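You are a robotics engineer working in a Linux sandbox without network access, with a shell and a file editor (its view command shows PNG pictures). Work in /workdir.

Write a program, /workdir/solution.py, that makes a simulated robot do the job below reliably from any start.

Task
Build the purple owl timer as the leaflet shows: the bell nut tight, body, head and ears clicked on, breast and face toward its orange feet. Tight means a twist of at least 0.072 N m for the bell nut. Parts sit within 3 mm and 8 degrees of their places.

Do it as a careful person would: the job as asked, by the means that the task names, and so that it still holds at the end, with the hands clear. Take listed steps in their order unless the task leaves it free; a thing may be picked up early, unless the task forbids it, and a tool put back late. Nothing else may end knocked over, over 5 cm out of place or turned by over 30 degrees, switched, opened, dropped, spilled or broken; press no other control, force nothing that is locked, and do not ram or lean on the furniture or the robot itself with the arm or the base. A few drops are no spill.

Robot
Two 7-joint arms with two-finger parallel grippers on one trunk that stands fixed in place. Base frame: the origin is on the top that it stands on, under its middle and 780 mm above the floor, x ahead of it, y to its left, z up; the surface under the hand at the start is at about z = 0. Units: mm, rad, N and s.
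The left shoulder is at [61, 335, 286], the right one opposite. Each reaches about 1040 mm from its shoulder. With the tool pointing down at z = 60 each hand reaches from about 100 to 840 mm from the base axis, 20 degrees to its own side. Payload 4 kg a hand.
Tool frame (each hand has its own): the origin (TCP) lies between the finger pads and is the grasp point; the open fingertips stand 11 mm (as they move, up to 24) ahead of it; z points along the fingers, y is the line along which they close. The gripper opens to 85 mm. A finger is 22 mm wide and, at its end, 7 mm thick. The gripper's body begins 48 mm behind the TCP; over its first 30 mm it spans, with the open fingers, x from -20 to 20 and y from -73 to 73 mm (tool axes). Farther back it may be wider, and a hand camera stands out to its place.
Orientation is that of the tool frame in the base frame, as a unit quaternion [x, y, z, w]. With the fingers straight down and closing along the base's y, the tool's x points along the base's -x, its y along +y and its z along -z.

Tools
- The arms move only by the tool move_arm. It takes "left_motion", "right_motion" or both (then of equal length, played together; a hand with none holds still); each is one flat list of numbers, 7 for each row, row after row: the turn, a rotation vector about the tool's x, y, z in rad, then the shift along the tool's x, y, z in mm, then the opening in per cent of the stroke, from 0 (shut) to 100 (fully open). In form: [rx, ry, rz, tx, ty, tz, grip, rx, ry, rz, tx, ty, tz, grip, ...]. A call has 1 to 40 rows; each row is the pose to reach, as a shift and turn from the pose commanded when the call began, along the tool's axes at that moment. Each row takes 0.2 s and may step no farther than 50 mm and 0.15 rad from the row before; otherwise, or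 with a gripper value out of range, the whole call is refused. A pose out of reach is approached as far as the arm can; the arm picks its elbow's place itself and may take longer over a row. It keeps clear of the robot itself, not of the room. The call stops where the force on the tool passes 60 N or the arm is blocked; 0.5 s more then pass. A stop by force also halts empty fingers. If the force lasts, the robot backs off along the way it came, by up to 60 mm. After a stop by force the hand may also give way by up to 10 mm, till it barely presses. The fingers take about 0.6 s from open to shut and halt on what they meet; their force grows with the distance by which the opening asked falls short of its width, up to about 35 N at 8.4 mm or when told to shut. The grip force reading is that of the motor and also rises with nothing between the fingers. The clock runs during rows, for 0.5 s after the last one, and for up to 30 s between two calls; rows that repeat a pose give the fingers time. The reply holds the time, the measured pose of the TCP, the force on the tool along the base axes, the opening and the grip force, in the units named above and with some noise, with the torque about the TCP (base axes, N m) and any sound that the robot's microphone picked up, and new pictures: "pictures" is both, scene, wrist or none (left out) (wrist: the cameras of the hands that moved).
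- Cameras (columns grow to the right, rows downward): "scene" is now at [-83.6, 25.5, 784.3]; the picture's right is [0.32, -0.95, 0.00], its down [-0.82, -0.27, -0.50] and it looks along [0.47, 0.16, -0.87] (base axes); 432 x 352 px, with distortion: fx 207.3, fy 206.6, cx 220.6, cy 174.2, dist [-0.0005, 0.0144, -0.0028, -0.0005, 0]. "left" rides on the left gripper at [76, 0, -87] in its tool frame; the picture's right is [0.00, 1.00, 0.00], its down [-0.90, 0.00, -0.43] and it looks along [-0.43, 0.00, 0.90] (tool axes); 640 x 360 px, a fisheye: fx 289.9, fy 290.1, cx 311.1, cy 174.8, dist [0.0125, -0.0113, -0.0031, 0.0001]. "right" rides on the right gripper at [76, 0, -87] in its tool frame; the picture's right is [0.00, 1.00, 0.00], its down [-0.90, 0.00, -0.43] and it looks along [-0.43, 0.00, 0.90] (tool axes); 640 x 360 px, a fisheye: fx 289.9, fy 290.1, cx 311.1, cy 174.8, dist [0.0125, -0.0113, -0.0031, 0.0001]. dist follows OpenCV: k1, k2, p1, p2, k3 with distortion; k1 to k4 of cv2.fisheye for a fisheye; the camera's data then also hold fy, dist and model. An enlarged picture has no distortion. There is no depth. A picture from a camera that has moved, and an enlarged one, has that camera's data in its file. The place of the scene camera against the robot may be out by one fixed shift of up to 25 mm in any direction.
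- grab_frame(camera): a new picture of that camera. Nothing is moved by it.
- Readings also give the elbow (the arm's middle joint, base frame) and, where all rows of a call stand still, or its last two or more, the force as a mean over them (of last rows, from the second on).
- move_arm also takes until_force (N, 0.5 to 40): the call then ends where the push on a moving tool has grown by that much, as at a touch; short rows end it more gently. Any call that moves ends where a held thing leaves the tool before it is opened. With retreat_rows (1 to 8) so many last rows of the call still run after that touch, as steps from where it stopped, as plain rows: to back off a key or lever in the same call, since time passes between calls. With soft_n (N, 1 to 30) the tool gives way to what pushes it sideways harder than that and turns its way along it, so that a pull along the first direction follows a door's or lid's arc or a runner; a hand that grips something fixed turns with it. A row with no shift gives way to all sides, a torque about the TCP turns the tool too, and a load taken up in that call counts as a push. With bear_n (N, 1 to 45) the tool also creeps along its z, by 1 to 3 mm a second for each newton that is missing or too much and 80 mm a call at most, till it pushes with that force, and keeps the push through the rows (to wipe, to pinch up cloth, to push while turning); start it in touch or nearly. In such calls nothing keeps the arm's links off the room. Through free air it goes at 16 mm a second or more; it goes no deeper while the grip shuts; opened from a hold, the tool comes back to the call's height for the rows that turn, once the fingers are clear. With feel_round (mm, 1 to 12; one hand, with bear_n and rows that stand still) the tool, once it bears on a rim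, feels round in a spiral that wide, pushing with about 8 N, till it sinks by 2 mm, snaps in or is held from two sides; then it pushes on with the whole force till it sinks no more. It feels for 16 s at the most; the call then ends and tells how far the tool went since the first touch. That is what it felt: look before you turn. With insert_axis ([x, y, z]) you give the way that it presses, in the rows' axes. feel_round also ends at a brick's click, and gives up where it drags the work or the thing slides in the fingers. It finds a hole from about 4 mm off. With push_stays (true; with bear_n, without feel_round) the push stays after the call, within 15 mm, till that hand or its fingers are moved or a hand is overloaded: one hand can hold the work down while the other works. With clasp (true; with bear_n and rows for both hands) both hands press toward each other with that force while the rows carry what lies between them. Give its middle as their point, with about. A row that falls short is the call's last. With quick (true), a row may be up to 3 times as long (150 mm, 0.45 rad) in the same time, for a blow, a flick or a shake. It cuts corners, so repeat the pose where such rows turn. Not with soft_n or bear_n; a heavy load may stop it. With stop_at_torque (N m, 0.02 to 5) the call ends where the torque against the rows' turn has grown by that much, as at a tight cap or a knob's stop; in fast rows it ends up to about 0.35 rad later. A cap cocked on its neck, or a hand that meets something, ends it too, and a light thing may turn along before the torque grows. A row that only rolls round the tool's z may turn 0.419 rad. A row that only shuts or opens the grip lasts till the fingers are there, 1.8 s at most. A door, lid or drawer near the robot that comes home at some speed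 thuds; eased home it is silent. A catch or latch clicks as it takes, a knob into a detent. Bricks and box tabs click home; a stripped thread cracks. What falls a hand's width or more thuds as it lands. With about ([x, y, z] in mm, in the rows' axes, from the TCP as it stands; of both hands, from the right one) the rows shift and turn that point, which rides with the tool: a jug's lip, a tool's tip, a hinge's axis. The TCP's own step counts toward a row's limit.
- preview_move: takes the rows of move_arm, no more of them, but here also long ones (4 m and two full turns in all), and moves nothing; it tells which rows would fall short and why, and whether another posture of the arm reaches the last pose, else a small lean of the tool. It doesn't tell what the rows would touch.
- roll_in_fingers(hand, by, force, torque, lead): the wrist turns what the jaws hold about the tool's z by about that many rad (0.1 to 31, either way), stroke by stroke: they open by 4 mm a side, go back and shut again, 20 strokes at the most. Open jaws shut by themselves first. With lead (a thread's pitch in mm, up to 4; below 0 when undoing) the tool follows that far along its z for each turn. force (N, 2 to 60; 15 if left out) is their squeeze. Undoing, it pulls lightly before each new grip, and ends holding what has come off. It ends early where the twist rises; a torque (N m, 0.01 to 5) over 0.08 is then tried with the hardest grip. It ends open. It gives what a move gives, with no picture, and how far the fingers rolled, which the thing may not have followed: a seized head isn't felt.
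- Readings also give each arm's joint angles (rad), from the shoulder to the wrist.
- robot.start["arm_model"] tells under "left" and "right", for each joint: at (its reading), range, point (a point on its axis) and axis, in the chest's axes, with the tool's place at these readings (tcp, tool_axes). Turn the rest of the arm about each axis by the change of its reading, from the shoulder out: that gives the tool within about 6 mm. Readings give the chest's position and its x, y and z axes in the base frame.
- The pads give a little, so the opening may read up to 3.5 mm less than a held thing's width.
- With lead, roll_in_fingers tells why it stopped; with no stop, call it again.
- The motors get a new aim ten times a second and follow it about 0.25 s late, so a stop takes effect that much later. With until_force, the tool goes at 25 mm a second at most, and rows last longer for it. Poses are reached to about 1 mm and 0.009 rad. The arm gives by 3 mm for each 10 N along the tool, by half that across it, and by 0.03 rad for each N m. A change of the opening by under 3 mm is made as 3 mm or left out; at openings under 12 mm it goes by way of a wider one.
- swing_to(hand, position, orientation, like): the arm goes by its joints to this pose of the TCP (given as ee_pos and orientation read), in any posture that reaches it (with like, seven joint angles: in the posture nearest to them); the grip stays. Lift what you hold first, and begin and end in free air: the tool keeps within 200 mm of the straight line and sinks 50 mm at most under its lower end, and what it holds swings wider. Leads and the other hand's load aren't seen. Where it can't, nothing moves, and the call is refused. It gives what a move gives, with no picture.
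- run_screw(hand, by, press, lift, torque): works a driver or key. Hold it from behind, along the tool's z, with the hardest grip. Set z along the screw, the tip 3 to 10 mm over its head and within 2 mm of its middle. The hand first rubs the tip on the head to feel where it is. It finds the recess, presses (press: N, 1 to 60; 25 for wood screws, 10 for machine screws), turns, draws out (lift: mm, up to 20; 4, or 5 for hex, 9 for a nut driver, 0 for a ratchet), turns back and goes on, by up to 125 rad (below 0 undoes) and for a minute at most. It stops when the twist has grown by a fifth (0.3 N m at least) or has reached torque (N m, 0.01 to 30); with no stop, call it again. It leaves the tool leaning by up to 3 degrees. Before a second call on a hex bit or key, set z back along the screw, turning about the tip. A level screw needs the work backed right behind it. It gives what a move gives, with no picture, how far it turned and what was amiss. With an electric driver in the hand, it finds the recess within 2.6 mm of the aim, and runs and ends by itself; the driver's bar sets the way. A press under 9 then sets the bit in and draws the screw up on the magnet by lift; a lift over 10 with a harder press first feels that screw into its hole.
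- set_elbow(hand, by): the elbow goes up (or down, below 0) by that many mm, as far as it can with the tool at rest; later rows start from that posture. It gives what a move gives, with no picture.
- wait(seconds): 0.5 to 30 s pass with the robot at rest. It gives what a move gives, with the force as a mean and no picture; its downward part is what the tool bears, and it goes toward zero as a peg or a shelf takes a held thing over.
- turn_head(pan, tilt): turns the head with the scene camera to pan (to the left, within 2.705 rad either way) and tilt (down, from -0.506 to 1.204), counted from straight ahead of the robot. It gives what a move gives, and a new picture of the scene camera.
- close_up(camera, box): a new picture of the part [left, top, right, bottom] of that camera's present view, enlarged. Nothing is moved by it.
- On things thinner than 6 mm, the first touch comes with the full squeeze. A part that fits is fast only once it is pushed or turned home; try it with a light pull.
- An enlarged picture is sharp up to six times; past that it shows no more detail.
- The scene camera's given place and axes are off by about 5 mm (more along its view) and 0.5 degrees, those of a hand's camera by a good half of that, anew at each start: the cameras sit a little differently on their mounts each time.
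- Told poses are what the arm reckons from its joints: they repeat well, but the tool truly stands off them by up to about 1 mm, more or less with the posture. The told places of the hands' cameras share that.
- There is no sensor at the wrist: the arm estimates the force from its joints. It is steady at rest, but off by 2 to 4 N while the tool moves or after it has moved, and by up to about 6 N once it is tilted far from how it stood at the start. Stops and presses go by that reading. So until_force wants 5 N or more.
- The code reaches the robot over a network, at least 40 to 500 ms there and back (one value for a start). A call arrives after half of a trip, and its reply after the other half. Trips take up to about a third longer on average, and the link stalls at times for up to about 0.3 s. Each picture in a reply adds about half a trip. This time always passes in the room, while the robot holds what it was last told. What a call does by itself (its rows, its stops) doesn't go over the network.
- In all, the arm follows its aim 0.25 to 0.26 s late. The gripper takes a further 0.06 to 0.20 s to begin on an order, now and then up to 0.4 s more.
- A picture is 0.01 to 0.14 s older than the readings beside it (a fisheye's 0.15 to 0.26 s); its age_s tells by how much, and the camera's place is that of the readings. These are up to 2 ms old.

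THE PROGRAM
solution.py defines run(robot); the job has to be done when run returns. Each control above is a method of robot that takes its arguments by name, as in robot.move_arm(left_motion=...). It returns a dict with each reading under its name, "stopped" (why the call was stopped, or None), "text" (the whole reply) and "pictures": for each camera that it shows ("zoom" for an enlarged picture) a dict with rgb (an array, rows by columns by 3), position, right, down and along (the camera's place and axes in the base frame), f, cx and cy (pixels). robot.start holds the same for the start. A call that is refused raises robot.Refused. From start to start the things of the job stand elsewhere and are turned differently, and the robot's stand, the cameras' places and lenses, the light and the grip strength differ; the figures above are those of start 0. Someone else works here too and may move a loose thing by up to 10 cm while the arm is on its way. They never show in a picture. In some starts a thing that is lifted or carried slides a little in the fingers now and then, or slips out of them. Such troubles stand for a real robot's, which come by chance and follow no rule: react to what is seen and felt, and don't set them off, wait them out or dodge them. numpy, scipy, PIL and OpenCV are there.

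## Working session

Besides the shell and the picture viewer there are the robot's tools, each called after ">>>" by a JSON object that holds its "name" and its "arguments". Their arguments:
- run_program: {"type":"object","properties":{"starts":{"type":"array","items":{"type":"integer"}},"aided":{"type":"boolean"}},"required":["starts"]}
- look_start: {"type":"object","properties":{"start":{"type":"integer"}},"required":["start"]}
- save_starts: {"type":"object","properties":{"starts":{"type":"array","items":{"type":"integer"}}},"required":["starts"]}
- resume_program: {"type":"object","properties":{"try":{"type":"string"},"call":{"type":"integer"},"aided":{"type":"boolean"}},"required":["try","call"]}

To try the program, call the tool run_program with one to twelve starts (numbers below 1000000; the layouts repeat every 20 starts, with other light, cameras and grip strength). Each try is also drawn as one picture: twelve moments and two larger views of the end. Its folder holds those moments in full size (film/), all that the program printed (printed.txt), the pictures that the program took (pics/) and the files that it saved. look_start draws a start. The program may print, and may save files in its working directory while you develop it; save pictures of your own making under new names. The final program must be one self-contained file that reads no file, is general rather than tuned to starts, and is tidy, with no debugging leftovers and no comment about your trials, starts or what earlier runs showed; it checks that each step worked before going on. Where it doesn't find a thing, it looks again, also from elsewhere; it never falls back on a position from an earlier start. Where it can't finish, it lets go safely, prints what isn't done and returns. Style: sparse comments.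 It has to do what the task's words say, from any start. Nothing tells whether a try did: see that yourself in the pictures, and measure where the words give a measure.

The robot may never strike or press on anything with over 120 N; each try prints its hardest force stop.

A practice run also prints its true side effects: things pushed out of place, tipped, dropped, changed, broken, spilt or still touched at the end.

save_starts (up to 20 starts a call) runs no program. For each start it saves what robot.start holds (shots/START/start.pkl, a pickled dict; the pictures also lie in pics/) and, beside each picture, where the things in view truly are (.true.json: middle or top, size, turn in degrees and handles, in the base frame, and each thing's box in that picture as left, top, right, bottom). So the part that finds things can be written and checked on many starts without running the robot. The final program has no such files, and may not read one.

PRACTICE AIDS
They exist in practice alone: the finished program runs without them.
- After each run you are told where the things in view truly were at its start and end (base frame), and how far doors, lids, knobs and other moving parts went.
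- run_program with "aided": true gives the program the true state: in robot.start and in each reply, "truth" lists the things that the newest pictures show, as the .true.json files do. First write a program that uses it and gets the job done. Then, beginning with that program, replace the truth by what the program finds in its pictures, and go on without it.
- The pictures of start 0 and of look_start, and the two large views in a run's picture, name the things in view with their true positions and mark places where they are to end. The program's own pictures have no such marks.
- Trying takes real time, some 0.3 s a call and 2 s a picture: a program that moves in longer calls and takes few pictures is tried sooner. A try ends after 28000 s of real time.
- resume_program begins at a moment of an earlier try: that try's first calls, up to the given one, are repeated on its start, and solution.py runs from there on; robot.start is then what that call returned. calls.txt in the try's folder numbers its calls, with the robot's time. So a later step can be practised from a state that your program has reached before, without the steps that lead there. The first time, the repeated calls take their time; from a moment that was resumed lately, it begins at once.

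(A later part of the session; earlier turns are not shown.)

>>> {"name": "run_program", "arguments": {"starts": [321,325,326,327,328,329,330,331,332,339,341,356], "aided": false}}

```text
start 321: the program ran to its end; ended at 1106 s after 490 calls; force stops 0; side effects: none; picture: runs/030_start321/film.png
truly, at the start (base frame, mm): gold gear middle [195.0, 322.0, 43.0], turned -90.0 degrees; white gear middle [195.0, 377.0, 43.0], turned -90.0 degrees; red gear middle [195.0, 432.0, 43.0], turned -90.0 degrees; spring barrel middle [205.0, 112.0, 43.0], turned -90.0 degrees; gear bridge middle [216.0, 27.0, 42.0], turned -90.0 degrees; timer bell middle [275.0, 347.0, 41.0], turned -90.0 degrees; owl wing middle [385.0, 7.0, 59.0], turned -90.0 degrees; owl wing middle [385.0, 67.0, 59.0], turned -90.0 degrees; bell nut middle [275.0, 427.0, 42.0], turned -90.0 degrees; owl body middle [375.0, 397.0, 66.0], turned -90.0 degrees; owl head middle [376.0, 276.0, 58.0], turned -90.0 degrees; ear tuft middle [305.0, 57.0, 46.0], turned -90.0 degrees; ear tuft middle [305.0, 5.0, 46.0], turned -90.0 degrees; salt spout flap middle [471.0, -121.0, 137.0], turned to -0.0 degrees (shut 0.0, open 55.0); salt canister middle [486.0, -118.0, 68.0], turned -43.0 degrees; timer base middle [339.0, 162.0, 66.0], turned -90.0 degrees
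truly, at the end (base frame, mm): gold gear middle [361.0, 144.0, 64.0], turned -85.0 degrees; white gear middle [370.0, 162.0, 64.0], turned -41.0 degrees; red gear middle [365.0, 177.0, 64.0], turned -89.0 degrees; spring barrel middle [346.0, 161.0, 64.0], turned -86.0 degrees; gear bridge middle [357.0, 161.0, 77.0], turned -91.0 degrees; timer bell middle [346.0, 161.0, 81.0], turned -127.0 degrees; owl wing middle [346.0, 117.0, 91.0], turned -89.0 degrees; owl wing middle [346.0, 206.0, 91.0], turned -90.0 degrees; bell nut middle [346.0, 162.0, 91.0], turned -126.0 degrees; owl body middle [346.0, 162.0, 82.0], turned -90.0 degrees; owl head middle [342.0, 162.0, 128.0], turned -92.0 degrees; ear tuft middle [346.0, 175.0, 154.0], turned -116.0 degrees; ear tuft middle [345.0, 148.0, 154.0], turned -92.0 degrees; pepper mill head middle [508.0, -390.0, 160.0], turned to 0.0 degrees (shut 0.0, open 360.0); serving spoon middle [272.0, -532.0, 65.0], turned -134.0 degrees; potato piece middle [357.0, -484.0, 34.0], turned -87.0 degrees
truly, parts that move: salt spout flap turns from 0 (shut) to 55 (open) degrees: -0 at the start, -0 to -0 on the way, -0 at the end; pepper mill head turns from 0 (shut) to 360 (open) degrees: 0 at the start, 0 to 0 on the way, 0 at the end
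Fitting the gold gear: it slipped out of the fingers.
Fitting the gold gear: it slipped out of the fingers.
Fitting the bell nut: it slipped out of the fingers.
Fitting the ear: it slipped out of the fingers.
The owl timer is built.
cpu 198.576537612

start 325: the program ran to its end; ended at 833 s after 374 calls; force stops 0; side effects: none; picture: runs/030_start325/film.png
truly, at the start (base frame, mm): gold gear middle [245.0, 222.0, 43.0], turned -90.0 degrees; white gear middle [245.0, 277.0, 43.0], turned -90.0 degrees; red gear middle [245.0, 332.0, 43.0], turned -90.0 degrees; spring barrel middle [255.0, 12.0, 43.0], turned -90.0 degrees; gear bridge middle [266.0, -73.0, 42.0], turned -90.0 degrees; timer bell middle [325.0, 247.0, 41.0], turned -90.0 degrees; owl wing middle [435.0, -93.0, 59.0], turned -90.0 degrees; owl wing middle [435.0, -33.0, 59.0], turned -90.0 degrees; bell nut middle [325.0, 327.0, 42.0], turned -90.0 degrees; owl body middle [425.0, 297.0, 66.0], turned -90.0 degrees; owl head middle [426.0, 176.0, 58.0], turned -90.0 degrees; ear tuft middle [355.0, -43.0, 46.0], turned -90.0 degrees; ear tuft middle [355.0, -95.0, 46.0], turned -90.0 degrees; salt spout flap middle [521.0, -220.0, 137.0], turned to -0.0 degrees (shut 0.0, open 55.0); salt canister middle [536.0, -218.0, 68.0], turned -43.0 degrees; measuring jug middle [346.0, -234.0, 53.0], turned -65.0 degrees
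truly, at the end (base frame, mm): gold gear middle [409.0, 45.0, 64.0], turned -82.0 degrees; white gear middle [418.0, 62.0, 64.0], turned -99.0 degrees; red gear middle [413.0, 78.0, 64.0], turned -99.0 degrees; spring barrel middle [394.0, 62.0, 64.0], turned -87.0 degrees; gear bridge middle [405.0, 62.0, 77.0], turned -90.0 degrees; timer bell middle [394.0, 62.0, 81.0], turned -90.0 degrees; owl wing middle [394.0, 17.0, 91.0], turned -90.0 degrees; owl wing middle [395.0, 107.0, 91.0], turned -91.0 degrees; bell nut middle [395.0, 62.0, 91.0], turned -107.0 degrees; owl body middle [395.0, 62.0, 82.0], turned -90.0 degrees; owl head middle [391.0, 62.0, 128.0], turned -91.0 degrees; ear tuft middle [394.0, 48.0, 154.0], turned -91.0 degrees; ear tuft middle [395.0, 75.0, 154.0], turned -91.0 degrees; pepper mill head middle [558.0, -490.0, 160.0], turned to 0.0 degrees (shut 0.0, open 360.0); butter wrapper middle [380.0, -461.0, 31.0], its own corners [[368.0, -440.0, 30.0], [359.0, -473.0, 31.0], [391.0, -482.0, 31.0], [400.0, -449.0, 30.0]], 100% lying open; small glass bowl middle [381.0, -459.0, 21.0], turned -90.0 degrees
truly, parts that move: salt spout flap turns from 0 (shut) to 55 (open) degrees: -0 at the start, -0 to -0 on the way, -0 at the end; pepper mill head turns from 0 (shut) to 360 (open) degrees: 0 at the start, 0 to 0 on the way, 0 at the end
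The owl timer is built.
cpu 164.69482792

start 326: the program ran to its end; ended at 864 s after 352 calls; force stops 0; side effects: none; picture: runs/030_start326/film.png
truly, at the start (base frame, mm): gold gear middle [195.0, 222.0, 43.0], turned -90.0 degrees; white gear middle [195.0, 277.0, 43.0], turned -90.0 degrees; red gear middle [195.0, 332.0, 43.0], turned -90.0 degrees; spring barrel middle [205.0, 12.0, 43.0], turned -90.0 degrees; gear bridge middle [215.0, -73.0, 42.0], turned -90.0 degrees; timer bell middle [275.0, 247.0, 41.0], turned -90.0 degrees; owl wing middle [385.0, -93.0, 59.0], turned -90.0 degrees; owl wing middle [385.0, -33.0, 59.0], turned -90.0 degrees; bell nut middle [275.0, 327.0, 42.0], turned -90.0 degrees; owl body middle [375.0, 297.0, 66.0], turned -90.0 degrees; owl head middle [376.0, 176.0, 58.0], turned -90.0 degrees; ear tuft middle [305.0, -43.0, 46.0], turned -90.0 degrees; ear tuft middle [305.0, -95.0, 46.0], turned -90.0 degrees; salt spout flap middle [471.0, -221.0, 137.0], turned to -0.0 degrees (shut 0.0, open 55.0); salt canister middle [486.0, -218.0, 68.0], turned -43.0 degrees; owl leaflet middle [561.0, 129.0, 133.0], turned -87.0 degrees
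truly, at the end (base frame, mm): gold gear middle [361.0, 44.0, 64.0], turned -84.0 degrees; white gear middle [370.0, 61.0, 64.0], turned -117.0 degrees; red gear middle [365.0, 77.0, 64.0], turned -100.0 degrees; spring barrel middle [346.0, 61.0, 64.0], turned -86.0 degrees; gear bridge middle [357.0, 60.0, 77.0], turned -91.0 degrees; timer bell middle [346.0, 61.0, 81.0], turned -90.0 degrees; owl wing middle [346.0, 106.0, 91.0], turned -90.0 degrees; owl wing middle [346.0, 16.0, 91.0], turned -90.0 degrees; bell nut middle [346.0, 61.0, 91.0], turned -109.0 degrees; owl body middle [346.0, 61.0, 82.0], turned -90.0 degrees; owl head middle [342.0, 61.0, 128.0], turned -92.0 degrees; ear tuft middle [345.0, 48.0, 154.0], turned -89.0 degrees; ear tuft middle [346.0, 75.0, 154.0], turned -91.0 degrees; pepper mill head middle [508.0, -490.0, 160.0], turned to 0.0 degrees (shut 0.0, open 360.0); salt spout flap middle [471.0, -221.0, 137.0], turned to -0.0 degrees (shut 0.0, open 55.0); butter wrapper middle [330.0, -461.0, 31.0], its own corners [[318.0, -440.0, 30.0], [309.0, -473.0, 31.0], [341.0, -482.0, 31.0], [350.0, -449.0, 30.0]], 100% lying open
truly, parts that move: salt spout flap turns from 0 (shut) to 55 (open) degrees: -0 at the start, -0 to -0 on the way, -0 at the end; pepper mill head turns from 0 (shut) to 360 (open) degrees: 0 at the start, 0 to 0 on the way, 0 at the end
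The owl timer is built.
cpu 148.362832

start 327: the program ran to its end; ended at 824 s after 363 calls; force stops 0; side effects: none; picture: runs/030_start327/film.png
truly, at the start (base frame, mm): gold gear middle [195.0, 222.0, 43.0], turned -90.0 degrees; white gear middle [195.0, 277.0, 43.0], turned -90.0 degrees; red gear middle [195.0, 332.0, 43.0], turned -90.0 degrees; spring barrel middle [205.0, 12.0, 43.0], turned -90.0 degrees; gear bridge middle [215.0, -73.0, 42.0], turned -90.0 degrees; timer bell middle [275.0, 247.0, 41.0], turned -90.0 degrees; owl wing middle [385.0, -93.0, 59.0], turned -90.0 degrees; owl wing middle [385.0, -33.0, 59.0], turned -90.0 degrees; bell nut middle [275.0, 327.0, 42.0], turned -90.0 degrees; owl body middle [375.0, 297.0, 66.0], turned -90.0 degrees; owl head middle [376.0, 176.0, 58.0], turned -90.0 degrees; ear tuft middle [305.0, -43.0, 46.0], turned -90.0 degrees; ear tuft middle [305.0, -95.0, 46.0], turned -90.0 degrees; salt spout flap middle [471.0, -221.0, 137.0], turned to -0.0 degrees (shut 0.0, open 55.0); timer base middle [339.0, 62.0, 66.0], turned -90.0 degrees; salt canister middle [486.0, -218.0, 68.0], turned -43.0 degrees
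truly, at the end (base frame, mm): gold gear middle [359.0, 45.0, 64.0], turned -82.0 degrees; white gear middle [367.0, 62.0, 64.0], turned -115.0 degrees; red gear middle [363.0, 77.0, 64.0], turned -99.0 degrees; spring barrel middle [344.0, 61.0, 64.0], turned -87.0 degrees; gear bridge middle [355.0, 61.0, 77.0], turned -91.0 degrees; timer bell middle [344.0, 61.0, 81.0], turned -91.0 degrees; owl wing middle [344.0, 106.0, 91.0], turned -91.0 degrees; owl wing middle [344.0, 17.0, 91.0], turned -91.0 degrees; bell nut middle [344.0, 62.0, 91.0], turned -110.0 degrees; owl body middle [344.0, 62.0, 82.0], turned -91.0 degrees; owl head middle [340.0, 62.0, 128.0], turned -93.0 degrees; ear tuft middle [343.0, 48.0, 154.0], turned -91.0 degrees; ear tuft middle [345.0, 75.0, 154.0], turned -92.0 degrees; pepper mill head middle [508.0, -490.0, 160.0], turned to 0.0 degrees (shut 0.0, open 360.0); salt spout flap middle [471.0, -221.0, 137.0], turned to -0.0 degrees (shut 0.0, open 55.0); butter wrapper middle [330.0, -461.0, 31.0], its own corners [[318.0, -440.0, 30.0], [309.0, -473.0, 31.0], [341.0, -482.0, 31.0], [350.0, -449.0, 30.0]], 100% lying open
truly, parts that move: salt spout flap turns from 0 (shut) to 55 (open) degrees: -0 at the start, -0 to -0 on the way, -0 at the end; pepper mill head turns from 0 (shut) to 360 (open) degrees: 0 at the start, 0 to 0 on the way, 0 at the end
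The owl timer is built.
cpu 144.117897789

start 328: the program ran to its end; ended at 1373 s after 549 calls; force stops 0; side effects: none; picture: runs/030_start328/film.png
truly, at the start (base frame, mm): gold gear middle [245.0, 272.0, 43.0], turned -90.0 degrees; white gear middle [245.0, 327.0, 43.0], turned -90.0 degrees; red gear middle [245.0, 382.0, 43.0], turned -90.0 degrees; spring barrel middle [255.0, 62.0, 43.0], turned -90.0 degrees; gear bridge middle [266.0, -24.0, 42.0], turned -90.0 degrees; timer bell middle [325.0, 297.0, 41.0], turned -90.0 degrees; owl wing middle [435.0, -43.0, 59.0], turned -90.0 degrees; owl wing middle [435.0, 17.0, 59.0], turned -90.0 degrees; bell nut middle [325.0, 377.0, 42.0], turned -90.0 degrees; owl body middle [425.0, 347.0, 66.0], turned -90.0 degrees; owl head middle [426.0, 226.0, 58.0], turned -90.0 degrees; ear tuft middle [355.0, 7.0, 46.0], turned -90.0 degrees; ear tuft middle [355.0, -45.0, 46.0], turned -90.0 degrees; salt spout flap middle [521.0, -171.0, 137.0], turned to -0.0 degrees (shut 0.0, open 55.0); salt canister middle [536.0, -168.0, 68.0], turned -43.0 degrees; measuring jug middle [346.0, -184.0, 53.0], turned -65.0 degrees
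truly, at the end (base frame, mm): gold gear middle [410.0, 95.0, 64.0], turned -85.0 degrees; white gear middle [418.0, 112.0, 64.0], turned -115.0 degrees; red gear middle [413.0, 127.0, 64.0], turned -95.0 degrees; spring barrel middle [394.0, 112.0, 64.0], turned -88.0 degrees; gear bridge middle [405.0, 111.0, 77.0], turned -91.0 degrees; timer bell middle [394.0, 112.0, 81.0], turned -104.0 degrees; owl wing middle [393.0, 67.0, 91.0], turned -91.0 degrees; owl wing middle [395.0, 156.0, 91.0], turned -91.0 degrees; bell nut middle [394.0, 112.0, 91.0], turned -116.0 degrees; owl body middle [394.0, 112.0, 82.0], turned -91.0 degrees; owl head middle [322.0, 215.0, 58.0], turned -92.0 degrees; ear tuft middle [355.0, 7.0, 46.0], turned -90.0 degrees; ear tuft middle [355.0, -45.0, 46.0], turned -90.0 degrees; pepper mill head middle [558.0, -440.0, 160.0], turned to 0.0 degrees (shut 0.0, open 360.0); serving spoon middle [322.0, -582.0, 65.0], turned -134.0 degrees; butter wrapper middle [380.0, -411.0, 31.0], its own corners [[368.0, -390.0, 30.0], [359.0, -423.0, 31.0], [391.0, -432.0, 31.0], [400.0, -399.0, 30.0]], 100% lying open
truly, parts that move: salt spout flap turns from 0 (shut) to 55 (open) degrees: -0 at the start, -0 to -0 on the way, -0 at the end; pepper mill head turns from 0 (shut) to 360 (open) degrees: 0 at the start, 0 to 0 on the way, 0 at the end
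Fitting the gold gear: it is not where it was.
Fitting the head: it does not go on.
Fitting the head: it does not go on.
Fitting the head: it does not go on.
Fitting the head: it does not go on.
Not fitted: head, ear, ear
cpu 175.614759041

start 329: the program ran to its end; ended at 807 s after 349 calls; force stops 0; side effects: none; picture: runs/030_start329/film.png
truly, at the start (base frame, mm): gold gear middle [195.0, 222.0, 43.0], turned -90.0 degrees; white gear middle [195.0, 277.0, 43.0], turned -90.0 degrees; red gear middle [195.0, 332.0, 43.0], turned -90.0 degrees; spring barrel middle [205.0, 12.0, 43.0], turned -90.0 degrees; gear bridge middle [215.0, -73.0, 42.0], turned -90.0 degrees; timer bell middle [275.0, 247.0, 41.0], turned -90.0 degrees; owl wing middle [385.0, -93.0, 59.0], turned -90.0 degrees; owl wing middle [385.0, -33.0, 59.0], turned -90.0 degrees; bell nut middle [275.0, 327.0, 42.0], turned -90.0 degrees; owl body middle [375.0, 297.0, 66.0], turned -90.0 degrees; owl head middle [376.0, 176.0, 58.0], turned -90.0 degrees; ear tuft middle [305.0, -43.0, 46.0], turned -90.0 degrees; ear tuft middle [305.0, -95.0, 46.0], turned -90.0 degrees; salt spout flap middle [471.0, -221.0, 137.0], turned to -0.0 degrees (shut 0.0, open 55.0); salt canister middle [486.0, -218.0, 68.0], turned -43.0 degrees; tub lid middle [406.0, -294.0, 52.0], turned -104.0 degrees
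truly, at the end (base frame, mm): gold gear middle [360.0, 45.0, 64.0], turned -83.0 degrees; white gear middle [369.0, 61.0, 64.0], turned -115.0 degrees; red gear middle [364.0, 77.0, 64.0], turned -96.0 degrees; spring barrel middle [345.0, 62.0, 64.0], turned -87.0 degrees; gear bridge middle [356.0, 61.0, 77.0], turned -92.0 degrees; timer bell middle [345.0, 61.0, 81.0], turned -92.0 degrees; owl wing middle [347.0, 106.0, 91.0], turned -91.0 degrees; owl wing middle [344.0, 17.0, 91.0], turned -91.0 degrees; bell nut middle [345.0, 61.0, 91.0], turned -109.0 degrees; owl body middle [345.0, 61.0, 82.0], turned -91.0 degrees; owl head middle [341.0, 61.0, 128.0], turned -91.0 degrees; ear tuft middle [345.0, 48.0, 154.0], turned -90.0 degrees; ear tuft middle [346.0, 75.0, 154.0], turned -91.0 degrees; pepper mill head middle [508.0, -490.0, 160.0], turned to 0.0 degrees (shut 0.0, open 360.0); salt spout flap middle [471.0, -221.0, 137.0], turned to -0.0 degrees (shut 0.0, open 55.0); butter wrapper middle [330.0, -461.0, 31.0], its own corners [[318.0, -440.0, 30.0], [309.0, -473.0, 31.0], [341.0, -482.0, 31.0], [350.0, -449.0, 30.0]], 100% lying open
truly, parts that move: salt spout flap turns from 0 (shut) to 55 (open) degrees: -0 at the start, -0 to -0 on the way, -0 at the end; pepper mill head turns from 0 (shut) to 360 (open) degrees: 0 at the start, 0 to 0 on the way, 0 at the end
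The owl timer is built.
cpu 143.536153706

start 330: the program ran to its end; ended at 851 s after 353 calls; force stops 0; side effects: none; picture: runs/030_start330/film.png
truly, at the start (base frame, mm): gold gear middle [195.0, 222.0, 43.0], turned -90.0 degrees; white gear middle [195.0, 277.0, 43.0], turned -90.0 degrees; red gear middle [195.0, 332.0, 43.0], turned -90.0 degrees; spring barrel middle [205.0, 12.0, 43.0], turned -90.0 degrees; gear bridge middle [215.0, -73.0, 42.0], turned -90.0 degrees; timer bell middle [275.0, 247.0, 41.0], turned -90.0 degrees; owl wing middle [385.0, -93.0, 59.0], turned -90.0 degrees; owl wing middle [385.0, -33.0, 59.0], turned -90.0 degrees; bell nut middle [275.0, 327.0, 42.0], turned -90.0 degrees; owl body middle [375.0, 297.0, 66.0], turned -90.0 degrees; owl head middle [376.0, 176.0, 58.0], turned -90.0 degrees; ear tuft middle [305.0, -43.0, 46.0], turned -90.0 degrees; ear tuft middle [305.0, -95.0, 46.0], turned -90.0 degrees; salt spout flap middle [471.0, -221.0, 137.0], turned to -0.0 degrees (shut 0.0, open 55.0); salt canister middle [486.0, -218.0, 68.0], turned -43.0 degrees; tub lid middle [406.0, -294.0, 52.0], turned -104.0 degrees
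truly, at the end (base frame, mm): gold gear middle [361.0, 44.0, 64.0], turned -84.0 degrees; white gear middle [369.0, 61.0, 64.0], turned -115.0 degrees; red gear middle [365.0, 77.0, 64.0], turned -97.0 degrees; spring barrel middle [346.0, 61.0, 64.0], turned -86.0 degrees; gear bridge middle [356.0, 60.0, 77.0], turned -91.0 degrees; timer bell middle [346.0, 61.0, 81.0], turned -91.0 degrees; owl wing middle [346.0, 105.0, 91.0], turned -90.0 degrees; owl wing middle [345.0, 17.0, 91.0], turned -91.0 degrees; bell nut middle [346.0, 61.0, 91.0], turned -110.0 degrees; owl body middle [346.0, 61.0, 82.0], turned -90.0 degrees; owl head middle [342.0, 61.0, 128.0], turned -89.0 degrees; ear tuft middle [346.0, 48.0, 154.0], turned -88.0 degrees; ear tuft middle [346.0, 75.0, 154.0], turned -89.0 degrees; pepper mill head middle [508.0, -490.0, 160.0], turned to 0.0 degrees (shut 0.0, open 360.0); salt spout flap middle [471.0, -221.0, 137.0], turned to -0.0 degrees (shut 0.0, open 55.0); butter wrapper middle [330.0, -461.0, 31.0], its own corners [[318.0, -440.0, 30.0], [309.0, -473.0, 31.0], [341.0, -482.0, 31.0], [350.0, -449.0, 30.0]], 100% lying open
truly, parts that move: salt spout flap turns from 0 (shut) to 55 (open) degrees: -0 at the start, -0 to -0 on the way, -0 at the end; pepper mill head turns from 0 (shut) to 360 (open) degrees: 0 at the start, 0 to 0 on the way, 0 at the end
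The owl timer is built.
cpu 146.202253775

start 331: the program ran to its end; ended at 894 s after 388 calls; force stops 0; side effects: none; picture: runs/030_start331/film.png
truly, at the start (base frame, mm): gold gear middle [195.0, 222.0, 43.0], turned -90.0 degrees; white gear middle [195.0, 277.0, 43.0], turned -90.0 degrees; red gear middle [195.0, 332.0, 43.0], turned -90.0 degrees; spring barrel middle [205.0, 12.0, 43.0], turned -90.0 degrees; gear bridge middle [216.0, -73.0, 42.0], turned -90.0 degrees; timer bell middle [275.0, 247.0, 41.0], turned -90.0 degrees; owl wing middle [385.0, -93.0, 59.0], turned -90.0 degrees; owl wing middle [385.0, -33.0, 59.0], turned -90.0 degrees; bell nut middle [275.0, 327.0, 42.0], turned -90.0 degrees; owl body middle [375.0, 297.0, 66.0], turned -90.0 degrees; owl head middle [376.0, 176.0, 58.0], turned -90.0 degrees; ear tuft middle [305.0, -43.0, 46.0], turned -90.0 degrees; ear tuft middle [305.0, -95.0, 46.0], turned -90.0 degrees; salt spout flap middle [471.0, -220.0, 137.0], turned to -0.0 degrees (shut 0.0, open 55.0); salt canister middle [486.0, -218.0, 68.0], turned -43.0 degrees; owl leaflet middle [563.0, 111.0, 133.0], turned -92.0 degrees
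truly, at the end (base frame, mm): gold gear middle [359.0, 46.0, 64.0], turned -81.0 degrees; white gear middle [367.0, 63.0, 64.0], turned -115.0 degrees; red gear middle [362.0, 78.0, 64.0], turned -95.0 degrees; spring barrel middle [344.0, 62.0, 64.0], turned -87.0 degrees; gear bridge middle [355.0, 62.0, 77.0], turned -89.0 degrees; timer bell middle [344.0, 62.0, 81.0], turned -89.0 degrees; owl wing middle [343.0, 106.0, 91.0], turned -89.0 degrees; owl wing middle [344.0, 17.0, 91.0], turned -89.0 degrees; bell nut middle [344.0, 62.0, 91.0], turned -136.0 degrees; owl body middle [344.0, 62.0, 82.0], turned -89.0 degrees; owl head middle [340.0, 62.0, 128.0], turned -89.0 degrees; ear tuft middle [344.0, 48.0, 154.0], turned -88.0 degrees; ear tuft middle [344.0, 75.0, 154.0], turned -89.0 degrees; pepper mill head middle [508.0, -490.0, 160.0], turned to 0.0 degrees (shut 0.0, open 360.0); salt spout flap middle [471.0, -220.0, 137.0], turned to -0.0 degrees (shut 0.0, open 55.0); butter wrapper middle [330.0, -461.0, 31.0], its own corners [[318.0, -440.0, 30.0], [309.0, -473.0, 31.0], [341.0, -482.0, 31.0], [350.0, -449.0, 30.0]], 100% lying open
truly, parts that move: salt spout flap turns from 0 (shut) to 55 (open) degrees: -0 at the start, -0 to -0 on the way, -0 at the end; pepper mill head turns from 0 (shut) to 360 (open) degrees: 0 at the start, 0 to 0 on the way, 0 at the end
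Fitting the spring barrel: it is not where it was.
The owl timer is built.
cpu 162.738554406

start 332: the program ran to its end; ended at 763 s after 349 calls; force stops 0; side effects: none; picture: runs/030_start332/film.png
truly, at the start (base frame, mm): gold gear middle [245.0, 272.0, 43.0], turned -90.0 degrees; white gear middle [245.0, 327.0, 43.0], turned -90.0 degrees; red gear middle [245.0, 382.0, 43.0], turned -90.0 degrees; spring barrel middle [255.0, 62.0, 43.0], turned -90.0 degrees; gear bridge middle [266.0, -23.0, 42.0], turned -90.0 degrees; timer bell middle [325.0, 297.0, 41.0], turned -90.0 degrees; owl wing middle [435.0, -43.0, 59.0], turned -90.0 degrees; owl wing middle [435.0, 17.0, 59.0], turned -90.0 degrees; bell nut middle [325.0, 377.0, 42.0], turned -90.0 degrees; owl body middle [425.0, 347.0, 66.0], turned -90.0 degrees; owl head middle [426.0, 226.0, 58.0], turned -90.0 degrees; ear tuft middle [355.0, 7.0, 46.0], turned -90.0 degrees; ear tuft middle [355.0, -45.0, 46.0], turned -90.0 degrees; salt spout flap middle [521.0, -170.0, 137.0], turned to -0.0 degrees (shut 0.0, open 55.0); timer base middle [389.0, 112.0, 66.0], turned -90.0 degrees; measuring jug middle [346.0, -184.0, 53.0], turned -65.0 degrees
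truly, at the end (base frame, mm): gold gear middle [411.0, 96.0, 64.0], turned -81.0 degrees; white gear middle [420.0, 113.0, 64.0], turned -106.0 degrees; red gear middle [415.0, 129.0, 64.0], turned -94.0 degrees; spring barrel middle [396.0, 113.0, 64.0], turned -86.0 degrees; gear bridge middle [407.0, 112.0, 77.0], turned -90.0 degrees; timer bell middle [396.0, 112.0, 81.0], turned -90.0 degrees; owl wing middle [396.0, 68.0, 91.0], turned -90.0 degrees; owl wing middle [396.0, 157.0, 91.0], turned -90.0 degrees; bell nut middle [396.0, 113.0, 91.0], turned -110.0 degrees; owl body middle [396.0, 113.0, 82.0], turned -90.0 degrees; owl head middle [392.0, 113.0, 128.0], turned -91.0 degrees; ear tuft middle [396.0, 126.0, 154.0], turned -91.0 degrees; ear tuft middle [395.0, 99.0, 154.0], turned -91.0 degrees; pepper mill head middle [558.0, -440.0, 160.0], turned to 0.0 degrees (shut 0.0, open 360.0); serving spoon middle [322.0, -582.0, 65.0], turned -134.0 degrees; butter wrapper middle [380.0, -411.0, 31.0], its own corners [[368.0, -390.0, 30.0], [359.0, -423.0, 31.0], [391.0, -432.0, 31.0], [400.0, -399.0, 30.0]], 100% lying open
truly, parts that move: salt spout flap turns from 0 (shut) to 55 (open) degrees: -0 at the start, -0 to -0 on the way, -0 at the end; pepper mill head turns from 0 (shut) to 360 (open) degrees: 0 at the start, 0 to 0 on the way, 0 at the end
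The owl timer is built.
cpu 129.483738501

start 339: the program ran to its end; ended at 871 s after 397 calls; force stops 0; side effects: none; picture: runs/030_start339/film.png
truly, at the start (base frame, mm): gold gear middle [195.0, 272.0, 43.0], turned -90.0 degrees; white gear middle [195.0, 327.0, 43.0], turned -90.0 degrees; red gear middle [195.0, 382.0, 43.0], turned -90.0 degrees; spring barrel middle [205.0, 62.0, 43.0], turned -90.0 degrees; gear bridge middle [216.0, -23.0, 42.0], turned -90.0 degrees; timer bell middle [275.0, 297.0, 41.0], turned -90.0 degrees; owl wing middle [385.0, -43.0, 59.0], turned -90.0 degrees; owl wing middle [385.0, 17.0, 59.0], turned -90.0 degrees; bell nut middle [275.0, 377.0, 42.0], turned -90.0 degrees; owl body middle [375.0, 347.0, 66.0], turned -90.0 degrees; owl head middle [376.0, 226.0, 58.0], turned -90.0 degrees; ear tuft middle [305.0, 7.0, 46.0], turned -90.0 degrees; ear tuft middle [305.0, -45.0, 46.0], turned -90.0 degrees; salt spout flap middle [471.0, -171.0, 137.0], turned to -0.0 degrees (shut 0.0, open 55.0); timer base middle [339.0, 112.0, 66.0], turned -90.0 degrees; owl leaflet middle [560.0, 160.0, 133.0], turned -91.0 degrees
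truly, at the end (base frame, mm): gold gear middle [359.0, 94.0, 64.0], turned -83.0 degrees; white gear middle [368.0, 111.0, 64.0], turned -113.0 degrees; red gear middle [363.0, 127.0, 64.0], turned -104.0 degrees; spring barrel middle [344.0, 111.0, 64.0], turned -86.0 degrees; gear bridge middle [355.0, 110.0, 77.0], turned -91.0 degrees; timer bell middle [344.0, 111.0, 81.0], turned -91.0 degrees; owl wing middle [344.0, 67.0, 91.0], turned -89.0 degrees; owl wing middle [344.0, 155.0, 91.0], turned -90.0 degrees; bell nut middle [344.0, 111.0, 91.0], turned -112.0 degrees; owl body middle [344.0, 111.0, 82.0], turned -90.0 degrees; owl head middle [340.0, 111.0, 128.0], turned -90.0 degrees; ear tuft middle [344.0, 125.0, 154.0], turned -90.0 degrees; ear tuft middle [344.0, 98.0, 154.0], turned -92.0 degrees; pepper mill head middle [508.0, -440.0, 160.0], turned to 0.0 degrees (shut 0.0, open 360.0); butter wrapper middle [330.0, -411.0, 31.0], its own corners [[318.0, -390.0, 30.0], [309.0, -423.0, 31.0], [341.0, -432.0, 31.0], [350.0, -399.0, 30.0]], 100% lying open; serving spoon middle [272.0, -582.0, 65.0], turned -134.0 degrees
truly, parts that move: salt spout flap turns from 0 (shut) to 55 (open) degrees: -0 at the start, -0 to -0 on the way, -0 at the end; pepper mill head turns from 0 (shut) to 360 (open) degrees: 0 at the start, 0 to 0 on the way, 0 at the end
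Fitting the bridge: it slipped out of the fingers.
The owl timer is built.
cpu 175.329925622

start 341: the program ran to its end; ended at 793 s after 372 calls; force stops 0; side effects: none; picture: runs/030_start341/film.png
truly, at the start (base frame, mm): gold gear middle [195.0, 322.0, 43.0], turned -90.0 degrees; white gear middle [195.0, 377.0, 43.0], turned -90.0 degrees; red gear middle [195.0, 432.0, 43.0], turned -90.0 degrees; spring barrel middle [205.0, 112.0, 43.0], turned -90.0 degrees; gear bridge middle [216.0, 27.0, 42.0], turned -90.0 degrees; timer bell middle [275.0, 347.0, 41.0], turned -90.0 degrees; owl wing middle [385.0, 7.0, 59.0], turned -90.0 degrees; owl wing middle [385.0, 67.0, 59.0], turned -90.0 degrees; bell nut middle [275.0, 427.0, 42.0], turned -90.0 degrees; owl body middle [375.0, 397.0, 66.0], turned -90.0 degrees; owl head middle [376.0, 276.0, 58.0], turned -90.0 degrees; ear tuft middle [305.0, 57.0, 46.0], turned -90.0 degrees; ear tuft middle [305.0, 5.0, 46.0], turned -90.0 degrees; salt spout flap middle [471.0, -120.0, 137.0], turned to -0.0 degrees (shut 0.0, open 55.0); salt canister middle [486.0, -118.0, 68.0], turned -43.0 degrees; timer base middle [339.0, 162.0, 66.0], turned -90.0 degrees
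truly, at the end (base frame, mm): gold gear middle [361.0, 146.0, 64.0], turned -82.0 degrees; white gear middle [370.0, 162.0, 64.0], turned -39.0 degrees; red gear middle [365.0, 178.0, 64.0], turned -108.0 degrees; spring barrel middle [346.0, 162.0, 64.0], turned -88.0 degrees; gear bridge middle [357.0, 162.0, 77.0], turned -90.0 degrees; timer bell middle [346.0, 162.0, 81.0], turned -126.0 degrees; owl wing middle [345.0, 117.0, 91.0], turned -90.0 degrees; owl wing middle [346.0, 207.0, 91.0], turned -91.0 degrees; bell nut middle [346.0, 162.0, 91.0], turned -110.0 degrees; owl body middle [346.0, 162.0, 82.0], turned -91.0 degrees; owl head middle [342.0, 162.0, 128.0], turned -92.0 degrees; ear tuft middle [346.0, 176.0, 154.0], turned -92.0 degrees; ear tuft middle [345.0, 149.0, 154.0], turned -92.0 degrees; pepper mill head middle [508.0, -390.0, 160.0], turned to 0.0 degrees (shut 0.0, open 360.0); serving spoon middle [272.0, -532.0, 65.0], turned -134.0 degrees; potato piece middle [357.0, -484.0, 34.0], turned -87.0 degrees
truly, parts that move: salt spout flap turns from 0 (shut) to 55 (open) degrees: -0 at the start, -0 to -0 on the way, -0 at the end; pepper mill head turns from 0 (shut) to 360 (open) degrees: 0 at the start, 0 to 0 on the way, 0 at the end
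Fitting the bell nut: the hand met something on its way down.
The owl timer is built.
cpu 154.336798368

start 356: the program ran to its end; ended at 848 s after 361 calls; force stops 0; side effects: none; picture: runs/030_start356/film.png
truly, at the start (base frame, mm): gold gear middle [195.0, 222.0, 43.0], turned -90.0 degrees; white gear middle [195.0, 277.0, 43.0], turned -90.0 degrees; red gear middle [195.0, 332.0, 43.0], turned -90.0 degrees; spring barrel middle [205.0, 12.0, 43.0], turned -90.0 degrees; gear bridge middle [215.0, -73.0, 42.0], turned -90.0 degrees; timer bell middle [275.0, 247.0, 41.0], turned -90.0 degrees; owl wing middle [385.0, -93.0, 59.0], turned -90.0 degrees; owl wing middle [385.0, -33.0, 59.0], turned -90.0 degrees; bell nut middle [275.0, 327.0, 42.0], turned -90.0 degrees; owl body middle [375.0, 297.0, 66.0], turned -90.0 degrees; owl head middle [376.0, 176.0, 58.0], turned -90.0 degrees; ear tuft middle [305.0, -43.0, 46.0], turned -90.0 degrees; ear tuft middle [305.0, -95.0, 46.0], turned -90.0 degrees; salt spout flap middle [471.0, -221.0, 137.0], turned to -0.0 degrees (shut 0.0, open 55.0); salt canister middle [486.0, -218.0, 68.0], turned -43.0 degrees; owl leaflet middle [569.0, 86.0, 133.0], turned -83.0 degrees
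truly, at the end (base frame, mm): gold gear middle [361.0, 44.0, 64.0], turned -85.0 degrees; white gear middle [369.0, 61.0, 64.0], turned -114.0 degrees; red gear middle [365.0, 77.0, 64.0], turned -99.0 degrees; spring barrel middle [346.0, 61.0, 64.0], turned -87.0 degrees; gear bridge middle [356.0, 60.0, 77.0], turned -92.0 degrees; timer bell middle [346.0, 61.0, 81.0], turned -92.0 degrees; owl wing middle [347.0, 106.0, 91.0], turned -92.0 degrees; owl wing middle [345.0, 16.0, 91.0], turned -92.0 degrees; bell nut middle [346.0, 61.0, 91.0], turned -111.0 degrees; owl body middle [346.0, 61.0, 82.0], turned -92.0 degrees; owl head middle [342.0, 61.0, 128.0], turned -91.0 degrees; ear tuft middle [345.0, 48.0, 154.0], turned -90.0 degrees; ear tuft middle [346.0, 75.0, 154.0], turned -91.0 degrees; pepper mill head middle [508.0, -490.0, 160.0], turned to 0.0 degrees (shut 0.0, open 360.0); salt spout flap middle [471.0, -221.0, 137.0], turned to -0.0 degrees (shut 0.0, open 55.0); butter wrapper middle [330.0, -461.0, 31.0], its own corners [[318.0, -440.0, 30.0], [309.0, -473.0, 31.0], [341.0, -482.0, 31.0], [350.0, -449.0, 30.0]], 100% lying open
truly, parts that move: salt spout flap turns from 0 (shut) to 55 (open) degrees: -0 at the start, -0 to -0 on the way, -0 at the end; pepper mill head turns from 0 (shut) to 360 (open) degrees: 0 at the start, 0 to 0 on the way, 0 at the end
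The owl timer is built.
cpu 136.269037161
```

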